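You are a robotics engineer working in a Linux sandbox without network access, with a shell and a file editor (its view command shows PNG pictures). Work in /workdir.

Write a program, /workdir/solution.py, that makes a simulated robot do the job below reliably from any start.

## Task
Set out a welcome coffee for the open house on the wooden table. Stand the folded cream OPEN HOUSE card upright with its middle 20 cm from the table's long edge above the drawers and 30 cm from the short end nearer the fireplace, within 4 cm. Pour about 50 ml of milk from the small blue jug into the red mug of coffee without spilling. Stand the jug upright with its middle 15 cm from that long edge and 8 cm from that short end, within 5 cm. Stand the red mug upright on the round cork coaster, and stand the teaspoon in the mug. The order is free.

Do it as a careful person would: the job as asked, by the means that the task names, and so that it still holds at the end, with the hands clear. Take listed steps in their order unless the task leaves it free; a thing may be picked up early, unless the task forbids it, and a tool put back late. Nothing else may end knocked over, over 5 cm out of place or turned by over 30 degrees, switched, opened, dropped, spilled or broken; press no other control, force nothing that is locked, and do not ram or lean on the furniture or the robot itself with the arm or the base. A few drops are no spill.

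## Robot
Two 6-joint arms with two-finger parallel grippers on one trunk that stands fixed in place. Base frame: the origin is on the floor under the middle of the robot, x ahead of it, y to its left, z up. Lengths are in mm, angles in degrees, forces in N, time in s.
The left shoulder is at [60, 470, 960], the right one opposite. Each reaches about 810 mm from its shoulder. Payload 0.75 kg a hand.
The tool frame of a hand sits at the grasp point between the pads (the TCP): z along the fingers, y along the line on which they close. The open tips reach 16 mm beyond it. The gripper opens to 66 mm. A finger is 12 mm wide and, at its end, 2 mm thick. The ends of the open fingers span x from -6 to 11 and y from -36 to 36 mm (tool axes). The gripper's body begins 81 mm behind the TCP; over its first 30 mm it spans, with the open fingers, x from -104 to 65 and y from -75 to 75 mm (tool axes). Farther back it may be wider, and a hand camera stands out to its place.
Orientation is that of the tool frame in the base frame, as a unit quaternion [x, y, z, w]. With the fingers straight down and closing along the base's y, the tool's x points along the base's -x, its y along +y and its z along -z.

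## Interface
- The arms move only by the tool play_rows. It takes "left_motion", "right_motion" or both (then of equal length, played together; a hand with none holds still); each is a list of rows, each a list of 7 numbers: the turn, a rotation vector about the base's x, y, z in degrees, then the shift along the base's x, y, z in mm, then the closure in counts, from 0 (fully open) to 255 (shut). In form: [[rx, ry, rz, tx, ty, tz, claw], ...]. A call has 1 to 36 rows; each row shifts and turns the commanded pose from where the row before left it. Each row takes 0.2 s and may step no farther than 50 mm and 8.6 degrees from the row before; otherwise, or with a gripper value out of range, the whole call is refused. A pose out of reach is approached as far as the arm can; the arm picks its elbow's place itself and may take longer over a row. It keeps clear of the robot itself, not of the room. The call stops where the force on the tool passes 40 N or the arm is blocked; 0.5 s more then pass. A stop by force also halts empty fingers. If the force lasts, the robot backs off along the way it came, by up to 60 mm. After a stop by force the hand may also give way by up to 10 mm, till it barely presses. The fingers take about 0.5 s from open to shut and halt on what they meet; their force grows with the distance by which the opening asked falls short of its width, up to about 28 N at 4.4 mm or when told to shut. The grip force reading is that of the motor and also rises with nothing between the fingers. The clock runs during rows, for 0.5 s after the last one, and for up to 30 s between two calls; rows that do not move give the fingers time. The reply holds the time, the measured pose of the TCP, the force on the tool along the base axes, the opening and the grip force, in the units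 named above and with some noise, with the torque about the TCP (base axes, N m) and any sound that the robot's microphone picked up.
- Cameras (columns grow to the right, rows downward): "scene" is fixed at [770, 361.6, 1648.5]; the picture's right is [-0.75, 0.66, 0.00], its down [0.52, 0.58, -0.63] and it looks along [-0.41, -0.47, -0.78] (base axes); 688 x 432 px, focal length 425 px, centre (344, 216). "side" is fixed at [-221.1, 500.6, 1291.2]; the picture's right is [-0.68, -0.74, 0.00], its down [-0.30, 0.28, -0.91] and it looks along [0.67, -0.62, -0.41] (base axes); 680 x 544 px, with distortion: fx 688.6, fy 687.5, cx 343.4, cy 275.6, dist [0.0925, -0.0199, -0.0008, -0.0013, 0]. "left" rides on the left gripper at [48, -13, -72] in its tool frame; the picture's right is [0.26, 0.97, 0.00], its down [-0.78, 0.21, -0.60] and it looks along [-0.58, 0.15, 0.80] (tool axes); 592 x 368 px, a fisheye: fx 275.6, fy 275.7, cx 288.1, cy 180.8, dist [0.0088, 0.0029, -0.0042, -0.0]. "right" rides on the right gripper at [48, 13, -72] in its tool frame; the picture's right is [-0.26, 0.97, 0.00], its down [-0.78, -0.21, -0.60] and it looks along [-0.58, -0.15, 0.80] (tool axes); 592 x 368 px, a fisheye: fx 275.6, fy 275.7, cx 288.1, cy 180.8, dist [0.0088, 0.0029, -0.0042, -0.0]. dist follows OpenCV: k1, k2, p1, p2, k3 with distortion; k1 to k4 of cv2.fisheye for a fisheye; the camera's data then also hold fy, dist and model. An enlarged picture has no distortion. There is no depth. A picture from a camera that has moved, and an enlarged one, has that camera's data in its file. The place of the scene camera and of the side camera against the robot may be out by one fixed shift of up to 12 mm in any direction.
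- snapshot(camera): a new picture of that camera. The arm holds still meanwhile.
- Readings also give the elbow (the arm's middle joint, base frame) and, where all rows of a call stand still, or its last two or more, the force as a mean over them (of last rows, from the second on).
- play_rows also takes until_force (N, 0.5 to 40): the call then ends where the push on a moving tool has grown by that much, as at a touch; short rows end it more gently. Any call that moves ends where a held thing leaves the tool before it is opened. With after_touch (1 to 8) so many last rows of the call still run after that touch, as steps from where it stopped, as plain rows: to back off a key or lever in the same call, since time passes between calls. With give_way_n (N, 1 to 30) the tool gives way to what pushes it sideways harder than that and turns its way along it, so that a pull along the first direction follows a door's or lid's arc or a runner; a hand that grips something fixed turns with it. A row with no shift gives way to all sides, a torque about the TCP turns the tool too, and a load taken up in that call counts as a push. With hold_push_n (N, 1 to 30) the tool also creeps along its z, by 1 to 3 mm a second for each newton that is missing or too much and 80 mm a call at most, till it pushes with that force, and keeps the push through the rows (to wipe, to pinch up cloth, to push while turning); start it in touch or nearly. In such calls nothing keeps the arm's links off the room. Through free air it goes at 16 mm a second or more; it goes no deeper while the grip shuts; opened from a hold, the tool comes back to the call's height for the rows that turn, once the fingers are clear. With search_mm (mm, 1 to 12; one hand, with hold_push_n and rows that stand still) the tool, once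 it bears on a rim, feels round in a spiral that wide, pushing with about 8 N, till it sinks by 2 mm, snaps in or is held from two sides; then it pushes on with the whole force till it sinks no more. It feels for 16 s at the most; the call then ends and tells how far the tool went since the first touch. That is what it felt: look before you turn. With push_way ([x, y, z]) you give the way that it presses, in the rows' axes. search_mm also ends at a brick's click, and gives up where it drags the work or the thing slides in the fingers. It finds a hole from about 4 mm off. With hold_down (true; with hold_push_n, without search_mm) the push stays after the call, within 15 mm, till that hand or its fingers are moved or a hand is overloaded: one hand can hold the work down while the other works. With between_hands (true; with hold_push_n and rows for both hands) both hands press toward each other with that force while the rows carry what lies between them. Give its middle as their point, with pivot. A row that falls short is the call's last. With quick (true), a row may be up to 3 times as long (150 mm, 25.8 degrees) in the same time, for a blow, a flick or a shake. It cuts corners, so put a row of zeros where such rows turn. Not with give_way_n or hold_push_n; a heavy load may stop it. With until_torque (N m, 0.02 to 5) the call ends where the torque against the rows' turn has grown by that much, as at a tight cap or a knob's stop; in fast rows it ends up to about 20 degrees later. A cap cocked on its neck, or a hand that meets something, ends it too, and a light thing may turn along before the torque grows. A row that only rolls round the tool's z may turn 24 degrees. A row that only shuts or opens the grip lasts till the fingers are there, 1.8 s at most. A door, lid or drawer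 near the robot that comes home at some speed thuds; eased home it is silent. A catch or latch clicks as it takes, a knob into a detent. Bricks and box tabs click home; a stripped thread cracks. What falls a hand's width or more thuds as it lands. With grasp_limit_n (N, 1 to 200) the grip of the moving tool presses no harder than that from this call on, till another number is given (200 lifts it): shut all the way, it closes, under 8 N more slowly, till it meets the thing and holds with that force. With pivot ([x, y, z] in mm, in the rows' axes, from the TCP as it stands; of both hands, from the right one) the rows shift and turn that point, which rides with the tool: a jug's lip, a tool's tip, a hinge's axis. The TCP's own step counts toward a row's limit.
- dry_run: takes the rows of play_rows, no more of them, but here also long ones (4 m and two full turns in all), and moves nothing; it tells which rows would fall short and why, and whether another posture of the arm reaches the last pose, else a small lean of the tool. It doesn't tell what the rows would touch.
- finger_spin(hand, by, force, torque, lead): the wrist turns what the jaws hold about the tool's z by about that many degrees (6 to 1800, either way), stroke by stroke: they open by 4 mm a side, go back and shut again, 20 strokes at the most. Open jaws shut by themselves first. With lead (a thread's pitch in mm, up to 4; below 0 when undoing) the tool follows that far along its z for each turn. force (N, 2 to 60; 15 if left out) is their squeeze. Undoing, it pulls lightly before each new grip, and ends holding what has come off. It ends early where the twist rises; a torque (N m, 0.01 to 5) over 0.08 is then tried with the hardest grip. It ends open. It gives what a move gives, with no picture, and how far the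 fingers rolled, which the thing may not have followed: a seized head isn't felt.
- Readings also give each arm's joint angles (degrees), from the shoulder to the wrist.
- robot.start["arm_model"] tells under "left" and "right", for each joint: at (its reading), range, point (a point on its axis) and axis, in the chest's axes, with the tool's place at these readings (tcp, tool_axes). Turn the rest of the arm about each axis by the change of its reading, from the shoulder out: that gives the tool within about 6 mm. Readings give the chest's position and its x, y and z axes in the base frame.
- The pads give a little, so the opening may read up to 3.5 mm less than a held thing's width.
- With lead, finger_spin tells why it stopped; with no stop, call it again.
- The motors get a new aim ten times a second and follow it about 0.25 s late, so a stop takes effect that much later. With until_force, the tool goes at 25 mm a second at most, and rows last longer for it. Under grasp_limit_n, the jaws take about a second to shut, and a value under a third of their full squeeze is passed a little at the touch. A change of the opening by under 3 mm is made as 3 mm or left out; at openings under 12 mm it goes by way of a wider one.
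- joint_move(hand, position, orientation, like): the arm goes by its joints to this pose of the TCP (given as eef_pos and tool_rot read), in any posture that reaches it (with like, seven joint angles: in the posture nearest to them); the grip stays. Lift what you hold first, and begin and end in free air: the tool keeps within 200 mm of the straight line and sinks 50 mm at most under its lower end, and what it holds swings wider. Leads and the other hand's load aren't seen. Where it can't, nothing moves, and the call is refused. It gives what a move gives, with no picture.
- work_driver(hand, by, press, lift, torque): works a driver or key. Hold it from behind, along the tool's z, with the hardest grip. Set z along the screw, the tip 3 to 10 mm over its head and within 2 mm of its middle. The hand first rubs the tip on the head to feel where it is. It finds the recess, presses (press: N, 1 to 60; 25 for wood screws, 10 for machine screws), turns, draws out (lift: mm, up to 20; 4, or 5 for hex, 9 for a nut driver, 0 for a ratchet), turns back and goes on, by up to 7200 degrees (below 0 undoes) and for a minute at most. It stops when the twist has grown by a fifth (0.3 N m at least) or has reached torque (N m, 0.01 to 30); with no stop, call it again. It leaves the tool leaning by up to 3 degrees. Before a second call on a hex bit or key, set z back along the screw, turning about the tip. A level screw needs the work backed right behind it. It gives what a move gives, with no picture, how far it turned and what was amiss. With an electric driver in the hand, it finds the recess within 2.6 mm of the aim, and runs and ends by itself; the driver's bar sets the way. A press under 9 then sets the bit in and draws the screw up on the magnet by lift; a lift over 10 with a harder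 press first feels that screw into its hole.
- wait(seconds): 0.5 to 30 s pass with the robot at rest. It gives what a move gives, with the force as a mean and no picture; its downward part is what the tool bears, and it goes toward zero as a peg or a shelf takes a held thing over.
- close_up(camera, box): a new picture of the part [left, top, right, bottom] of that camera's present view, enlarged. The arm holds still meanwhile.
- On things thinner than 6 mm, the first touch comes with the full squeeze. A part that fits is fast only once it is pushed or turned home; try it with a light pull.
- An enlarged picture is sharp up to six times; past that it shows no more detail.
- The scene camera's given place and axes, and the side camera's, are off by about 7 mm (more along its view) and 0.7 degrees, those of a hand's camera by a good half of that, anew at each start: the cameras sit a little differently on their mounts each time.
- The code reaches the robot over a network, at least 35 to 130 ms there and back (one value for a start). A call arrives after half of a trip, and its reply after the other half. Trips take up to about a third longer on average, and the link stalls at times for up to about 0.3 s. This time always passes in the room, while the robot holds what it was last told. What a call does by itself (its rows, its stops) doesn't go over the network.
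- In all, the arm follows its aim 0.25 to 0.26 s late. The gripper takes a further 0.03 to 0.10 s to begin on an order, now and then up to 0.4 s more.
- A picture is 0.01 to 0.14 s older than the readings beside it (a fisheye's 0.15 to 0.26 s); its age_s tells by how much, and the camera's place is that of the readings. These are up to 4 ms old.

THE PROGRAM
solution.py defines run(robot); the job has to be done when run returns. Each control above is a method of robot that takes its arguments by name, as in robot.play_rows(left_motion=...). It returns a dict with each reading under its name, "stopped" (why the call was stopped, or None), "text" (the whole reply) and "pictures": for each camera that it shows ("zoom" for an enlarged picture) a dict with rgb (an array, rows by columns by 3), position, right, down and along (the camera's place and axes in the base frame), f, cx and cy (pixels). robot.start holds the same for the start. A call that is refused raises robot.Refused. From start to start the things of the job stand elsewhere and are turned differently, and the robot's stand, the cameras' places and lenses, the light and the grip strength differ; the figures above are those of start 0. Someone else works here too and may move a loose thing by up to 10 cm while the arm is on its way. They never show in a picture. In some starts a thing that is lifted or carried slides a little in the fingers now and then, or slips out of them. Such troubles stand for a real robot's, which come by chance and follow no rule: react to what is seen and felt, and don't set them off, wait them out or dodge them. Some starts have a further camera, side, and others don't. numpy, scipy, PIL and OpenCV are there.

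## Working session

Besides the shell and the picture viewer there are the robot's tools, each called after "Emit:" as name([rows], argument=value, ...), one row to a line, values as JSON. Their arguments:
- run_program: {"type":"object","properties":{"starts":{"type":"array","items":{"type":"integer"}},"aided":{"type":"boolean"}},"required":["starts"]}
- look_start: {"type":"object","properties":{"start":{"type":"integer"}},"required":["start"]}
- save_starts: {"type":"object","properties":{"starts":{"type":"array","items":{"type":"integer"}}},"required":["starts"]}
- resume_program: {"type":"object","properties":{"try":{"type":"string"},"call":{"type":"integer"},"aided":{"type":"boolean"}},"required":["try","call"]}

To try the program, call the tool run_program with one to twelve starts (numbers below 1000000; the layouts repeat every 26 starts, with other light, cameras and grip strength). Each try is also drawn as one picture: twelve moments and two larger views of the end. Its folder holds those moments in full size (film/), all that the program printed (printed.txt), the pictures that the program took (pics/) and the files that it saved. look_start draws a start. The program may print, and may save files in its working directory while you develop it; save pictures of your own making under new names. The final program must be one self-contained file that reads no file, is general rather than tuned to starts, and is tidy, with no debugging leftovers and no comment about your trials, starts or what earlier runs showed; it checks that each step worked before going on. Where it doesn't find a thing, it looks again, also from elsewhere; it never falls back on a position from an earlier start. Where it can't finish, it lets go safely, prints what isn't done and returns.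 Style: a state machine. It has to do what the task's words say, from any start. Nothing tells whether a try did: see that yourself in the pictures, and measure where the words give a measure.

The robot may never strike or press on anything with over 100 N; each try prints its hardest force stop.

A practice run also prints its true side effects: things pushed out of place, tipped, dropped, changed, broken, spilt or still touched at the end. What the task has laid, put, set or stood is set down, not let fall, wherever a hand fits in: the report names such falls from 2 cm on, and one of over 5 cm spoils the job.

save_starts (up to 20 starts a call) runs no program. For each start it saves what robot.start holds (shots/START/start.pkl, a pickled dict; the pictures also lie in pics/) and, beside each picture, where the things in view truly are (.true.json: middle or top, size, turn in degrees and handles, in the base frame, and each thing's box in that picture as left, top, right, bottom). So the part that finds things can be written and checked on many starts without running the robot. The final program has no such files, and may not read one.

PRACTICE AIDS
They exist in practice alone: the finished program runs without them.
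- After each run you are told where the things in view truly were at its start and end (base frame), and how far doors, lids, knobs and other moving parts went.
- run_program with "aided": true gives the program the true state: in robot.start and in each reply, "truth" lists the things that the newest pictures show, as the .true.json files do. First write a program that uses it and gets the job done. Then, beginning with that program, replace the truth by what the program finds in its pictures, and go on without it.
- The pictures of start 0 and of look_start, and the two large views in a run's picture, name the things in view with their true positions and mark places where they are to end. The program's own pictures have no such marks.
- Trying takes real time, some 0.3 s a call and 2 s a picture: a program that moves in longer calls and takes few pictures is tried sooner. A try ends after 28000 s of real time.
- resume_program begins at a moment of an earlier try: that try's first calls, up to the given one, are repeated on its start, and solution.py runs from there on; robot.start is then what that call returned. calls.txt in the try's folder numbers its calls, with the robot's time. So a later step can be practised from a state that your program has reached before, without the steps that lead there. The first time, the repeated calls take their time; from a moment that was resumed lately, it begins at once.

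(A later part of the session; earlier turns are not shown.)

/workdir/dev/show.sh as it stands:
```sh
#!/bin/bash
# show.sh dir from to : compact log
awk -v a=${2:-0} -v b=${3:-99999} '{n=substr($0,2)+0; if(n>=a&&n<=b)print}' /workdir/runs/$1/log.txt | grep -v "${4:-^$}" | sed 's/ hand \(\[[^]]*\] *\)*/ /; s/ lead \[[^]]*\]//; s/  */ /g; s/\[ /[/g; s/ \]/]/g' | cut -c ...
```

Emit:
run_program(starts=[556,557,558,559,560,561,562], aided=true)

```text
start 556: the program ran to its end; ended at 826 s after 505 calls; force stops 0; side effects: teaspoon was dropped, not set down; picture: runs/043_start556/film.png
truly, at the start (base frame, mm): open house sign middle [496.0, -23.0, 788.0], turned 44.0 degrees; milk jug middle [269.0, 182.0, 810.0], turned 132.0 degrees; mug middle [395.0, 64.0, 807.0], turned 83.0 degrees; coaster top [453.0, 198.0, 766.0], turned 45.0 degrees; teaspoon middle [431.0, 304.0, 767.0], turned 135.0 degrees; coffee mug top [392.0, 46.0, 767.0], turned 83.0 degrees; coaster middle [453.0, 198.0, 763.0], turned 45.0 degrees; sign-in sheet middle [603.0, 377.0, 763.0], its own corners [[428.0, 355.0, 763.0], [581.0, 202.0, 764.0], [778.0, 399.0, 764.0], [626.0, 552.0, 764.0]], 100% lying open
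truly, at the end (base frame, mm): open house sign middle [496.0, -23.0, 788.0], turned 44.0 degrees; milk jug middle [269.0, 182.0, 810.0], turned 132.0 degrees; mug middle [378.0, 211.0, 811.0], turned 72.0 degrees; coaster top [453.0, 198.0, 766.0], turned 45.0 degrees; teaspoon middle [347.0, 199.0, 831.0], turned -58.0 degrees; coffee mug top [376.0, 194.0, 770.0], turned 72.0 degrees
truly, parts that move: left table drawer slides from 0 (shut) to 330 (open) mm: 0 at the start, 0 to 0 on the way, 0 at the end; clipboard clip turns from -6 (shut) to 28 (open) degrees: -4.5 at the start, -4.5 to -4.5 on the way, -4.5 at the end; red zero key slides from 0 (shut) to 6 (open) mm: -0 at the start, -0 to -0 on the way, -0 at the end; count key slides from 0 (shut) to 6 (open) mm: -0 at the start, -0 to -0 on the way, -0 at the end; tens wheel turns from -10 (shut) to 334 (open) degrees: -0 at the start, -0 to -0 on the way, -0 at the end; ones wheel turns from -10 (shut) to 334 (open) degrees: -0 at the start, -0 to -0 on the way, -0 at the end; ink pad lid turns from 0 (shut) to 178 (open) degrees: 178 at the start, 178 to 178 on the way, 178 at the end; left number wheel turns from 0 (shut) to 360 (open) degrees: 0 at the start, 0 to 0 on the way, 0 at the end
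test drop on its way after 1 tries
carry: let fall
carry: the left arm was stopped: stopped in row 10 (left hand): the held thing left the tool; the commanded pose is now the measured one
things are not where they were
the mug has slid in the fingers
test drop on its way after 3 tries
carry: let fall
last tries 1
Not done: the card does not stand at its place; the mug does not stand on the coaster; the jug has not poured and gone to its place (0 ml of milk poured)

start 557: the program ran to its end; ended at 361 s after 207 calls; force stops 0; side effects: teaspoon was dropped, not set down; picture: runs/043_start557/film.png
truly, at the start (base frame, mm): open house sign middle [323.0, -362.0, 788.0], turned -177.0 degrees; milk jug middle [356.0, -56.0, 810.0], turned 13.0 degrees; mug middle [341.0, -188.0, 807.0], turned -107.0 degrees; coaster top [460.0, -180.0, 766.0], turned 0.0 degrees; teaspoon middle [520.0, -90.0, 767.0], turned 90.0 degrees; coffee mug top [346.0, -171.0, 767.0], turned -107.0 degrees; coaster middle [460.0, -180.0, 763.0], turned 0.0 degrees
truly, at the end (base frame, mm): open house sign middle [323.0, -362.0, 788.0], turned -177.0 degrees; milk jug middle [356.0, -56.0, 810.0], turned 13.0 degrees; mug middle [341.0, -188.0, 807.0], turned -107.0 degrees; coaster top [460.0, -180.0, 766.0], turned 0.0 degrees; teaspoon middle [324.0, -167.0, 831.0], turned 2.0 degrees; coffee mug top [346.0, -171.0, 767.0], turned -107.0 degrees; red zero key middle [569.0, -559.0, 783.0], slid to -0.0 (shut 0.0, open 6.0); count key middle [569.0, -592.0, 783.0], slid to -0.0 (shut 0.0, open 6.0); tens wheel middle [611.0, -572.0, 792.0], turned to -0.0 degrees (shut -10.0, open 334.0); ones wheel middle [611.0, -587.0, 792.0], turned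 to -0.0 degrees (shut -10.0, open 334.0); visitor counter middle [592.0, -580.0, 785.0], turned 0.0 degrees; left number wheel middle [579.0, -681.0, 790.0], turned to 0.0 degrees (shut 0.0, open 360.0); middle number wheel middle [579.0, -700.0, 790.0], turned to 0.0 degrees (shut 0.0, open 360.0); right number wheel middle [579.0, -719.0, 790.0], turned to 0.0 degrees (shut 0.0, open 360.0); pen middle [630.0, -495.0, 765.0], turned 4.0 degrees; visitor card middle [600.0, -390.0, 760.0], its own corners [[562.0, -327.0, 760.0], [562.0, -454.0, 760.0], [638.0, -454.0, 760.0], [638.0, -327.0, 760.0]], 100% lying open
truly, parts that move: red zero key slides from 0 (shut) to 6 (open) mm: -0 at the start, -0 to -0 on the way, -0 at the end; count key slides from 0 (shut) to 6 (open) mm: -0 at the start, -0 to -0 on the way, -0 at the end; tens wheel turns from -10 (shut) to 334 (open) degrees: -0 at the start, -0 to -0 on the way, -0 at the end; ones wheel turns from -10 (shut) to 334 (open) degrees: -0 at the start, -0 to -0 on the way, -0 at the end; left number wheel turns from 0 (shut) to 360 (open) degrees: 0 at the start, 0 to 0 on the way, 0 at the end; middle number wheel turns from 0 (shut) to 360 (open) degrees: 0 at the start, 0 to 0 on the way, 0 at the end; right number wheel turns from 0 (shut) to 360 (open) degrees: 0 at the start, 0 to 0 on the way, 0 at the end; left table drawer slides from 0 (shut) to 330 (open) mm: 0 at the start, 0 to 0 on the way, 0 at the end
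test drop on its way after 1 tries
carry: let fall
last tries 1
Not done: the card does not stand at its place; the mug does not stand on the coaster; the jug has not poured and gone to its place (0 ml of milk poured)

start 558: the program ran to its end; ended at 876 s after 654 calls; force stops 0; side effects: none; picture: runs/043_start558/film.png
truly, at the start (base frame, mm): open house sign middle [482.0, -13.0, 788.0], turned -67.0 degrees; milk jug middle [310.0, 197.0, 810.0], turned 45.0 degrees; mug middle [366.0, 90.0, 807.0], turned -166.0 degrees; coaster top [453.0, 198.0, 766.0], turned 45.0 degrees; teaspoon middle [431.0, 304.0, 767.0], turned 135.0 degrees; coffee mug top [383.0, 95.0, 767.0], turned -166.0 degrees; sign-in sheet middle [603.0, 377.0, 763.0], its own corners [[428.0, 355.0, 763.0], [581.0, 202.0, 764.0], [779.0, 399.0, 764.0], [626.0, 552.0, 764.0]], 100% lying open; clipboard middle [615.0, 389.0, 769.0], turned 45.0 degrees; coaster middle [453.0, 198.0, 763.0], turned 45.0 degrees; clipboard clip middle [705.0, 478.0, 775.0], turned to -4.5 degrees (shut -6.0, open 28.0)
truly, at the end (base frame, mm): open house sign middle [550.0, 117.0, 788.0], turned -60.0 degrees; host's table top [1004.0, -57.0, 760.0], turned 45.0 degrees; milk jug middle [349.0, 231.0, 810.0], turned -120.0 degrees; mug middle [457.0, 216.0, 813.0], turned 74.0 degrees; coaster top [453.0, 198.0, 766.0], turned 45.0 degrees; teaspoon middle [430.0, 203.0, 837.0], turned -10.0 degrees; coffee mug top [452.0, 198.0, 773.0], turned 74.0 degrees; sign-in sheet middle [603.0, 377.0, 763.0], its own corners [[428.0, 355.0, 763.0], [581.0, 202.0, 764.0], [779.0, 399.0, 764.0], [626.0, 552.0, 764.0]], 100% lying open
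truly, parts that move: clipboard clip turns from -6 (shut) to 28 (open) degrees: -4.5 at the start, -4.5 to -4.5 on the way, -4.5 at the end; left table drawer slides from 0 (shut) to 330 (open) mm: 0 at the start, 0 to 0 on the way, 0 at the end; ink pad lid turns from 0 (shut) to 178 (open) degrees: 178 at the start, 178 to 178 on the way, 178 at the end; red zero key slides from 0 (shut) to 6 (open) mm: -0 at the start, -0 to -0 on the way, -0 at the end; count key slides from 0 (shut) to 6 (open) mm: -0 at the start, -0 to -0 on the way, -0 at the end; ones wheel turns from -10 (shut) to 334 (open) degrees: -0 at the start, -0 to -0 on the way, -0 at the end; tens wheel turns from -10 (shut) to 334 (open) degrees: -0 at the start, -0 to -0 on the way, -0 at the end
test drop on its way after 1 tries
carry: let fall
lift: the left arm was stopped: stopped in row 5 (left hand): the held thing left the tool; the commanded pose is now the measured one
test drop on its way after 4 tries
carry: let fall
no way is found to move the spoon
no way is found to move the spoon
Not done: the spoon does not stand in the mug (51 ml of milk poured)

start 559: the program ran to its end; ended at 1139 s after 778 calls; force stops 0; side effects: none; picture: runs/043_start559/film.png
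truly, at the start (base frame, mm): open house sign middle [598.0, 33.0, 788.0], turned -19.0 degrees; host's table top [1004.0, -57.0, 760.0], turned 45.0 degrees; milk jug middle [269.0, 191.0, 810.0], turned 93.0 degrees; mug middle [389.0, 90.0, 807.0], turned -31.0 degrees; coaster top [453.0, 198.0, 766.0], turned 45.0 degrees; teaspoon middle [431.0, 304.0, 767.0], turned 135.0 degrees; coffee mug top [373.0, 99.0, 767.0], turned -31.0 degrees; coaster middle [453.0, 198.0, 763.0], turned 45.0 degrees
truly, at the end (base frame, mm): open house sign middle [548.0, 120.0, 788.0], turned -58.0 degrees; host's table top [1004.0, -57.0, 760.0], turned 45.0 degrees; milk jug middle [349.0, 232.0, 810.0], turned -120.0 degrees; mug middle [471.0, 198.0, 813.0], turned 0.0 degrees; coaster top [453.0, 198.0, 766.0], turned 45.0 degrees; teaspoon middle [455.0, 222.0, 838.0], turned -76.0 degrees; coffee mug top [454.0, 198.0, 773.0], turned 0.0 degrees
truly, parts that move: left table drawer slides from 0 (shut) to 330 (open) mm: 0 at the start, 0 to 0 on the way, 0 at the end; clipboard clip turns from -6 (shut) to 28 (open) degrees: -4.5 at the start, -4.5 to -4.5 on the way, -4.5 at the end; ink pad lid turns from 0 (shut) to 178 (open) degrees: 178 at the start, 178 to 178 on the way, 178 at the end; red zero key slides from 0 (shut) to 6 (open) mm: -0 at the start, -0 to -0 on the way, -0 at the end; count key slides from 0 (shut) to 6 (open) mm: -0 at the start, -0 to -0 on the way, -0 at the end; tens wheel turns from -10 (shut) to 334 (open) degrees: -0 at the start, -0 to -0 on the way, -0 at the end; ones wheel turns from -10 (shut) to 334 (open) degrees: -0 at the start, -0 to -0 on the way, -0 at the end; left number wheel turns from 0 (shut) to 360 (open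) degrees: 0 at the start, 0 to 0 on the way, 0 at the end
test drop on its way after 1 tries
carry: let fall
things are not where they were
things are not where they were
things are not where they were
carry: the left arm was stopped: stopped in row 3 (left hand): the held thing left the tool; the commanded pose is now the measured one
things are not where they were
things are not where they were
things are not where they were
no way is found to move the spoon
no way is found to move the spoon
Not done: the spoon does not stand in the mug (53 ml of milk poured)

start 560: the program ran to its end; ended at 1014 s after 734 calls; force stops 0; side effects: none; picture: runs/043_start560/film.png
truly, at the start (base frame, mm): open house sign middle [569.0, -89.0, 788.0], turned -25.0 degrees; milk jug middle [266.0, 226.0, 810.0], turned 44.0 degrees; mug middle [475.0, 4.0, 807.0], turned -125.0 degrees; coaster top [453.0, 198.0, 766.0], turned 45.0 degrees; teaspoon middle [431.0, 304.0, 767.0], turned 135.0 degrees; coffee mug top [485.0, 18.0, 767.0], turned -125.0 degrees; coaster middle [453.0, 198.0, 763.0], turned 45.0 degrees
truly, at the end (base frame, mm): open house sign middle [557.0, 118.0, 788.0], turned -74.0 degrees; milk jug middle [349.0, 231.0, 810.0], turned -120.0 degrees; mug middle [472.0, 198.0, 813.0], turned 0.0 degrees; coaster top [454.0, 198.0, 766.0], turned 45.0 degrees; teaspoon middle [506.0, 88.0, 767.0], turned 113.0 degrees; coffee mug top [454.0, 198.0, 773.0], turned 0.0 degrees
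truly, parts that move: clipboard clip turns from -6 (shut) to 28 (open) degrees: -4.5 at the start, -4.5 to -4.5 on the way, -4.5 at the end; ink pad lid turns from 0 (shut) to 178 (open) degrees: 178 at the start, 178 to 178 on the way, 178 at the end; red zero key slides from 0 (shut) to 6 (open) mm: -0 at the start, -0 to -0 on the way, -0 at the end; tens wheel turns from -10 (shut) to 334 (open) degrees: -0 at the start, -0 to -0 on the way, -0 at the end; left table drawer slides from 0 (shut) to 330 (open) mm: 0 at the start, 0 to 0 on the way, 0 at the end; count key slides from 0 (shut) to 6 (open) mm: -0 at the start, -0 to -0 on the way, -0 at the end; ones wheel turns from -10 (shut) to 334 (open) degrees: -0 at the start, -0 to -0 on the way, -0 at the end; left number wheel turns from 0 (shut) to 360 (open) degrees: 0 at the start, 0 to 0 on the way, 0 at the end
test drop on its way after 1 tries
carry: let fall
no way is found to move the spoon
no way is found to move the spoon
Not done: the spoon does not stand in the mug (49 ml of milk poured)

start 561: the program ran to its end; ended at 752 s after 564 calls; force stops 0; side effects: none; picture: runs/043_start561/film.png
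truly, at the start (base frame, mm): open house sign middle [549.0, 53.0, 788.0], turned 13.0 degrees; milk jug middle [310.0, 267.0, 810.0], turned 45.0 degrees; mug middle [371.0, 160.0, 807.0], turned 14.0 degrees; coaster top [453.0, 269.0, 766.0], turned 45.0 degrees; teaspoon middle [431.0, 375.0, 767.0], turned 135.0 degrees; coffee mug top [354.0, 156.0, 767.0], turned 14.0 degrees; coaster middle [453.0, 269.0, 763.0], turned 45.0 degrees; sign-in sheet middle [603.0, 448.0, 763.0], its own corners [[428.0, 426.0, 763.0], [581.0, 273.0, 764.0], [778.0, 470.0, 764.0], [626.0, 623.0, 764.0]], 100% lying open; clipboard middle [615.0, 460.0, 769.0], turned 45.0 degrees
truly, at the end (base frame, mm): open house sign middle [545.0, 189.0, 788.0], turned -59.0 degrees; milk jug middle [356.0, 318.0, 810.0], turned 75.0 degrees; mug middle [371.0, 160.0, 807.0], turned 14.0 degrees; coaster top [453.0, 269.0, 766.0], turned 45.0 degrees; teaspoon middle [489.0, 294.0, 771.0], turned 6.0 degrees; coffee mug top [354.0, 156.0, 767.0], turned 14.0 degrees; sign-in sheet middle [603.0, 448.0, 763.0], its own corners [[428.0, 426.0, 763.0], [581.0, 273.0, 764.0], [778.0, 470.0, 764.0], [626.0, 623.0, 764.0]], 100% lying open; clipboard middle [615.0, 459.0, 769.0], turned 45.0 degrees; coaster middle [453.0, 269.0, 763.0], turned 45.0 degrees
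truly, parts that move: left table drawer slides from 0 (shut) to 330 (open) mm: 0 at the start, 0 to 0 on the way, 0 at the end; red zero key slides from 0 (shut) to 6 (open) mm: -0 at the start, -0 to -0 on the way, -0 at the end; clipboard clip turns from -6 (shut) to 28 (open) degrees: -4.5 at the start, -4.5 to -4.5 on the way, -4.5 at the end; ink pad lid turns from 0 (shut) to 178 (open) degrees: 178 at the start, 178 to 178 on the way, 178 at the end; count key slides from 0 (shut) to 6 (open) mm: -0 at the start, -0 to -0 on the way, -0 at the end; left number wheel turns from 0 (shut) to 360 (open) degrees: 0 at the start, 0 to 0 on the way, 0 at the end; middle number wheel turns from 0 (shut) to 360 (open) degrees: 0 at the start, 0 to 0 on the way, 0 at the end; tens wheel turns from -10 (shut) to 334 (open) degrees: -0 at the start, -0 to -0 on the way, -0 at the end
test drop on its way after 1 tries
carry: let fall
things are not where they were
carry: the left arm was stopped: stopped in row 9 (left hand): the held thing left the tool; the commanded pose is now the measured one
no way is found to move the spoon or the mug
no way is found to move the spoon or the mug
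Not done: the mug does not stand on the coaster; the spoon does not stand in the mug (49 ml of milk poured)

start 562: the program ran to its end; ended at 1202 s after 732 calls; force stops 0; side effects: none; picture: runs/043_start562/film.png
truly, at the start (base frame, mm): open house sign middle [583.0, 20.0, 788.0], turned -111.0 degrees; host's table top [1004.0, -57.0, 760.0], turned 45.0 degrees; milk jug middle [270.0, 182.0, 810.0], turned -149.0 degrees; mug middle [377.0, 69.0, 807.0], turned 127.0 degrees; coaster top [453.0, 198.0, 766.0], turned 45.0 degrees; teaspoon middle [431.0, 304.0, 767.0], turned 135.0 degrees; coffee mug top [388.0, 55.0, 767.0], turned 127.0 degrees; coaster middle [453.0, 198.0, 763.0], turned 45.0 degrees
truly, at the end (base frame, mm): open house sign middle [547.0, 108.0, 788.0], turned -120.0 degrees; milk jug middle [349.0, 230.0, 810.0], turned -120.0 degrees; mug middle [458.0, 214.0, 813.0], turned 75.0 degrees; coaster top [453.0, 198.0, 766.0], turned 45.0 degrees; teaspoon middle [434.0, 199.0, 835.0], turned -1.0 degrees
truly, parts that move: left table drawer slides from 0 (shut) to 330 (open) mm: 0 at the start, 0 to 0 on the way, 0 at the end; clipboard clip turns from -6 (shut) to 28 (open) degrees: -4.5 at the start, -4.5 to -4.5 on the way, -4.5 at the end; red zero key slides from 0 (shut) to 6 (open) mm: -0 at the start, -0 to -0 on the way, -0 at the end; ink pad lid turns from 0 (shut) to 178 (open) degrees: 178 at the start, 178 to 178 on the way, 178 at the end; count key slides from 0 (shut) to 6 (open) mm: -0 at the start, -0 to -0 on the way, -0 at the end; tens wheel turns from -10 (shut) to 334 (open) degrees: -0 at the start, -0 to -0 on the way, -0 at the end; ones wheel turns from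 -10 (shut) to 334 (open) degrees: -0 at the start, -0 to -0 on the way, -0 at the end; left number wheel turns from 0 (shut) to 360 (open) degrees: 0 at the start, 0 to 0 on the way, 0 at the end
test drop on its way after 1 tries
carry: let fall
things are not where they were
things are not where they were
things are not where they were
things are not where they were
things are not where they were
things are not where they were
no way is found to move the spoon
no way is found to move the spoon
Not done: the spoon does not stand in the mug (55 ml of milk poured)
```

```bash
cd /workdir; for s in 558 559 562; do echo "#### $s"; n=$(grep "DROP\|held thing left" runs/043_start$s/log.txt | tail -1 | sed 's/\[ *\([0-9]*\).*/\1/'); [ $s = 559 ] && n=$(grep "DROP" runs/043_start$s/log.txt | tail -1 | sed 's/\[ *\([0-9]*\).*/\1/'); dev/show.sh 043_start$s $n $((n+60)) 'go [0-9]* calls\|fingers' | sed 's/fit car.* spo/fit spo/; s/obs \(.\) car.* spo(/obs \1 spo(/' | grep -v "== recover\|== release\|== withdraw" | head -24; done; grep -h "into mug" runs/043_*/log.txt
```

```text
#### 558
[253 385] DROP 2 on its way after tries 4 ends at [67.5 201.5 -1.1 198.8] low 118
[255 388] TROUBLE let fall
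[261 393] fit spo!:0.0/0.0,0.1/0.9
[263 393] seek spoon True 0.00 -> 0.53 [0.5 -0.1 57.9 100. -60. -0.1] lean 0.0 z 0.0
[265 393] fit spo!:0.0/0.4,0.0/0.7
[265 393] obs l spo(-10 -39 -45) missing {'spoon'}
[265 393] == inspect spoon cpu 101
[268 407] fit spo!:0.0/0.1,0.2/1.0
[270 407] seek spoon True -0.03 -> 0.51 [-0. -0. 57.6 100. -60. 0.] lean 0.0 z 0.0
[272 407] fit spo!:0.2/1.1,0.0/0.4
[272 407] obs car(3 6 1) coa(1 4 -0) jug(2 2 1) mug(1 4 1) spo(-10 -39 -45) missing {'spoon'}
[272 407] == search cpu 106
[277 416] fit spo!:0.0/0.0,0.4/1.9
[279 416] seek spoon True 0.09 -> 0.55 [0.2 -0.3 46.3 100. -84. -0.5] lean 0.0 z 0.0
[281 416] fit spo!:0.0/0.0,0.1/0.9
[281 416] obs l spo(-10 -39 -45) missing {'spoon'}
[287 428] fit spo+:0.8/1.0,0.5/1.0
[287 428] obs l spo(575 -215 42) 
[287 428] == choose cpu 114
[288 432] errand card left aim lean 15 at [35.2 0. 48.6] leeway 9 move 7 21 s
[288 432] == approach card cpu 136
[294 460] fit spo?:0.0/0.0,0.0/0.0
[294 460] obs l spo(575 -215 42) 
[306 472] fit spo?:0.0/0.0,0.0/0.0
#### 559
[104 183] DROP 1 on its way after tries 1 ends at [63.1 191.7 101.6 248.5] low 117
[106 186] TROUBLE let fall
[112 191] fit spo!:0.0/0.1,0.0/2.0
[114 191] seek spoon True 0.03 -> 0.87 [0. 0.2 -25.8 112. 196. -0.2] lean 0.0 z -0.0
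[116 191] fit spo!:0.3/2.4,1.0/3.0
[116 191] obs l spo(15 20 -94) missing {'spoon'}
[116 191] == inspect spoon cpu 50
[119 201] fit spo!:0.0/0.1,0.0/2.0
[121 201] seek spoon True 0.03 -> 0.72 [0. 0.2 -25.8 112. 196. -0.2] lean 0.0 z -0.0
[123 201] fit spo!:0.4/2.0,0.7/2.0
[123 201] obs car(-3 -5 -1) coa(0 -4 -0) jug(-0 -1 -1) mug(-0 -3 -1) spo(15 20 -94) missing {'spoon'}
[123 201] == search cpu 53
[129 215] fit spo!:0.0/0.2,0.0/2.8
[131 215] seek spoon True 0.02 -> 0.72 [0. 0.2 -24.2 112. 196. -0.2] lean 0.0 z -0.0
[133 215] fit spo!:0.3/2.0,0.7/2.0
[133 215] obs l spo(15 20 -94) missing {'spoon'}
[139 225] fit spo!:0.2/0.4,0.1/1.7
[141 225] seek spoon True 0.39 -> 0.72 [-0.2 -0.3 -21.2 -40. 204. -0.1] lean 0.0 z -0.0
[143 225] fit spo!:0.4/2.0,0.8/2.0
[143 225] obs l spo(230 -60 77) missing {'spoon'}
[143 225] == search cpu 67
[149 244] fit spo!:0.3/0.5,0.1/1.6
[151 244] seek spoon True 0.41 -> 0.72 [-0.3 -0.5 -20.2 -36. 200. -0.2] lean 0.0 z -0.0
[153 244] fit spo!:0.5/2.0,0.8/2.0
#### 562
[103 189] DROP 1 on its way after tries 1 ends at [44. 236.2 -25.4 231.7] low 140
[105 193] TROUBLE let fall
[111 198] fit spo!:0.0/0.1,0.0/1.3
[113 198] seek spoon True 0.04 -> 0.76 [0.1 0.2 -94.7 -28. -24. 0.1] lean 0.0 z -0.0
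[115 198] fit spo!:0.1/1.0,0.4/1.7
[115 198] obs l spo(-24 -34 -9) missing {'spoon'}
[115 198] == inspect spoon cpu 55
[118 214] fit spo!:0.0/0.1,0.0/1.3
[120 214] seek spoon True 0.04 -> 0.72 [-0.1 -0.2 -94.6 -40. -16. -0.1] lean 0.0 z -0.0
[122 214] fit spo!:0.2/1.0,0.4/1.7
[122 214] obs car(1 0 -1) coa(3 1 -0) jug(3 1 -1) mug(1 2 -0) spo(-24 -34 -9) missing {'spoon'}
[122 214] == search cpu 60
[127 224] fit spo!:0.0/0.2,0.3/2.2
[129 224] seek spoon True -0.01 -> 0.73 [0.3 -0.2 -102.4 -28. -32. 0.2] lean 0.0 z -0.0
[131 224] fit spo!:0.1/1.8,0.4/2.5
[131 224] obs l spo(-24 -34 -9) missing {'spoon'}
[137 238] fit spo!:0.8/3.0,0.8/2.7
[139 238] seek spoon True 0.67 -> 0.79 [-3.8 -0.7 4.6 -8. -0. -2.1] lean 0.0 z -0.0
[141 238] fit spo!:0.5/3.0,0.9/2.7
[141 238] obs l spo(53 272 80) missing {'spoon'}
[141 238] == search cpu 78
[146 251] fit spo!:0.4/2.9,1.0/3.0
[148 251] seek spoon True 0.83 -> 0.89 [-1.6 -1.5 0. -0. -0. -0.8] lean 0.0 z -0.0
[150 251] fit spo!:0.5/3.0,1.1/3.0
[199   335]   into mug 78 [ 5.  19.8 18.9  4.6 11.  11.8]
[504   813]   into mug 69 [25.7  7.8 27.9 17.2 65.  79. ]
[205   346]   into mug 279 [ 2.2 30.1 27.6 20.7 17.8 96.6]
[204   333]   into mug 96 [ 0.   0.8 90.6  0.  14.5 10.5]
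```

```bash
cd /workdir && for s in 559 562; do echo "#### $s"; dev/show.sh 043_start$s 180 330 'go [0-9]* calls\|fingers' | sed 's/fit car.* spo/fit spo/; s/obs \(.\) car.* spo(/obs \1 spo(/' | grep "spo+\|into mug\|dipped\|errand\|== search\|== look\|== choose" | head -12; done; for s in 560 561; do echo "#### $s"; grep "DROP\|errand\|TROUBLE\|grasp lean\|END" runs/043_start$s/log.txt | cut -c1-190; done; ls runs/043_start558/v28* runs/043_start559/v20* runs/043_start562/v20* runs/043_start559/v11* runs/043_start562/v11* runs/043_start562/v14*
```

```text
#### 559
[204 333] into mug 96 [0. 0.8 90.6 0. 14.5 10.5]
[204 333] == search cpu 115
[223 370] == search cpu 129
[228 380] fit spo+:0.3/0.4,0.0/0.0
[228 380] == choose cpu 129
[230 393] errand card left aim lean 40 at [35.8 0. 48.3] leeway 16 move 7 13 s
[251 433] fit spo+:0.3/0.3,0.0/0.0
[251 433] == choose cpu 152
[251 433] errand card left aim lean 40 at [35.8 0. 48.3] leeway 16 move 7 14 s
[272 476] fit spo+:0.3/0.3,0.0/0.0
[272 476] == choose cpu 178
[272 476] errand card left aim lean 40 at [35.8 0. 48.3] leeway 16 move 7 11 s
#### 562
[181 320] fit spo+:0.5/1.0,0.6/1.0
[186 324] fit spo+:0.5/1.0,0.7/1.0
[186 324] == choose cpu 106
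[187 328] errand card right aside_aim lean 50 at [-38.2 0. 46.7] leeway 13 move 207 35 s
[208 388] fit spo+:0.5/1.0,0.7/1.0
[208 388] == choose cpu 153
[208 388] errand mug left aim lean 0 at [26.2 26.3 90.] leeway 29 move 5 31 s
[229 446] fit spo+:0.4/1.0,0.8/1.0
[229 446] == choose cpu 196
[229 446] errand mug left aim lean 0 at [26.2 26.3 90.] leeway 29 move 5 26 s
[250 502] fit spo+:0.5/1.0,0.7/1.0
[250 502] == choose cpu 235
#### 560
[ 74   144]   errand spoon left aim hand lean 10 at [99.1  0.  16.1] leeway 28 move 10 0 s
[104   212]   grasp lean 0.0 z [-0. -0.] truth {'centre': [431.0, 304.0, 767.0], 'tilt': 0, 'foot_top_z': [760.0, 774.0]} ends [251.5  19.  250.3 158.6]
[114   224] DROP 1 on its way after tries 1 ends at [178.5 182.8 145.9 297.4] low 86
[116   227] TROUBLE let fall
[129   242]   errand mug left aim hand lean 30 at [ 23.9 -28.2  89.5] leeway 24 move 0 33 s
[155   297]   grasp lean 0.1 z [0.2 0.1] truth {'centre': [506.0, 88.0, 767.0], 'tilt': 5, 'foot_top_z': [759.0, 775.0]} ends [108.  323.5 -29.3 348.3]
[197   347]   errand mug left aside_aim hand lean 0 at [15.7 33.7 90. ] leeway 37 move 576 34 s
[218   396]   grasp lean 0.1 z [6.3 6.3] truth {'centre': [506.0, 88.0, 767.0], 'tilt': 5, 'foot_top_z': [759.0, 775.0]} ends [176.9 162.6 273.9 263. ]
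[259   437]   errand card left aside_aim hand lean 58 at [39.9  0.  45.2] leeway 3 move 101 60 s
[284   493]   grasp lean 0.3 z [-0.1  0.4] truth {'centre': [506.0, 88.0, 767.0], 'tilt': 5, 'foot_top_z': [759.0, 775.0]} ends [ 76.9 482.9  31.8 350.8]
[331   546]   errand card left aim hand lean 28 at [ 4.7  0.  49.6] leeway 17 move 31 18 s
[373   610]   grasp lean 0.1 z [-0.   0.1] truth {'centre': [506.0, 88.0, 767.0], 'tilt': 5, 'foot_top_z': [759.0, 775.0]} ends [ 60.6 357.4  25.  222.4]
[420   660]   errand mug left aim hand lean 0 at [26.2 26.3 90. ] leeway 44 move 0 27 s
[441   706]   grasp lean 0.3 z [0.5 0.7] truth {'centre': [506.0, 88.0, 767.0], 'tilt': 5, 'foot_top_z': [759.0, 775.0]} ends [180.   40.4 277.5 140.3]
[483   748]   errand jug left aim hand lean 0 at [ 23.7 -15.7  90. ] leeway 32 move 24 18 s
[523   809]   grasp lean 0.3 z [-0.2 -0. ] truth {'centre': [506.0, 88.0, 767.0], 'tilt': 5, 'foot_top_z': [759.0, 775.0]} ends [ 39.6  25.7 179.2  29.8]
[734  1014] END poured 49.3 card[208.3 308.2] coaster[191.5 180. ] jug[158.6  77.5] mug[191.8 179. ] spoon[169.2 248.6]
#### 561
[ 68    97]   errand spoon left aim hand lean 20 at [95.9  0.  17.8] leeway 15 move 0 0 s
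[ 96   164]   grasp lean 0.1 z [-0.3 -0.5] truth {'centre': [431.0, 375.0, 767.0], 'tilt': 0, 'foot_top_z': [760.0, 774.0]} ends [251.2  19.9 250.6 159.5]
[106   180] DROP 1 on its way after tries 1 ends at [298.  229.2 175.2 162.8] low 140
[108   183] TROUBLE let fall
[117   192]   errand card left aside_aim hand lean 40 at [-35.8   0.   48.3] leeway 9 move 348 31 s
[152   259]   grasp lean 0.2 z [-0.1  0.1] truth {'centre': [489.0, 294.0, 771.0], 'tilt': 2, 'foot_top_z': [761.0, 781.0]} ends [ 86.5 386.7 205.5 459.6]
[195   303]   errand card left aim hand lean 28 at [-4.7  0.  49.6] leeway 17 move 0 15 s
[214   339]   errand card left aim hand lean 50 at [-38.2   0.   46.7] leeway 10 move 20 27 s
[249   403]   grasp lean 0.1 z [-0.4 -0.3] truth {'centre': [489.0, 294.0, 771.0], 'tilt': 2, 'foot_top_z': [761.0, 781.0]} ends [ 72.5 425.6 170.9 524.7]
[264   422] TROUBLE the left arm was stopped: stopped in row 9 (left hand): the held thing left the tool; the commanded pose is now the measured one
[274   433]   errand card left aim hand lean 40 at [-12.7   0.   44.2] leeway 17 move 20 12 s
[300   473]   grasp lean 0.1 z [-0.1 -0.2] truth {'centre': [489.0, 294.0, 771.0], 'tilt': 2, 'foot_top_z': [761.0, 781.0]} ends [242.8 384.6 236.8 524. ]
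[347   522]   errand jug left aim hand lean 20 at [ 20.9 -19.1  90.1] leeway 28 move 7 33 s
[381   586]   grasp lean 0.1 z [-0.1  0. ] truth {'centre': [489.0, 294.0, 771.0], 'tilt': 2, 'foot_top_z': [761.0, 781.0]} ends [ 49.8  78.5 189.4  78.9]
[564   752] END poured 49.0 card[199.1 301. ] coaster[190.8 178.8] jug[143.   84.9] mug[ 41.2 188.2] spoon[270.8 217.2]
runs/043_start558/v281.jpg
runs/043_start558/v287.jpg
runs/043_start559/v116.jpg
runs/043_start559/v202.jpg
runs/043_start559/v204mug.jpg
runs/043_start562/v115.jpg
runs/043_start562/v141.jpg
runs/043_start562/v205.jpg
runs/043_start562/v208.jpg
```

```bash
cd /workdir && python - <<'E'
import cv2,numpy as np,glob
fs=['runs/043_start558/v287.jpg','runs/043_start559/v228.jpg','runs/043_start562/v186.jpg',sorted(glob.glob('runs/043_start560/v12*.jpg'))[-1],sorted(glob.glob('runs/043_start561/v11*.jpg'))[-1]]
print(fs)
ims=[cv2.imread(f) for f in fs]; ims=[cv2.resize(i,None,fx=370/i.shape[0],fy=370/i.shape[0],interpolation=cv2.INTER_AREA) for i in ims]; w=max(i.shape[1] for i in ims)
cv2.imwrite('/tmp/m.png',np.vstack([np.pad(i,((0,0),(0,w-i.shape[1]),(0,0))) for i in ims]))
a=cv2.imread('runs/043_start559/v204mug.jpg'); w=a.shape[1]; cv2.imwrite('/tmp/m2.png',cv2.resize(a,None,fx=1900/w,fy=1900/w,interpolation=cv2.INTER_AREA))
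E
```

```text
['runs/043_start558/v287.jpg', 'runs/043_start559/v228.jpg', 'runs/043_start562/v186.jpg', 'runs/043_start560/v129.jpg', 'runs/043_start561/v117.jpg']
```

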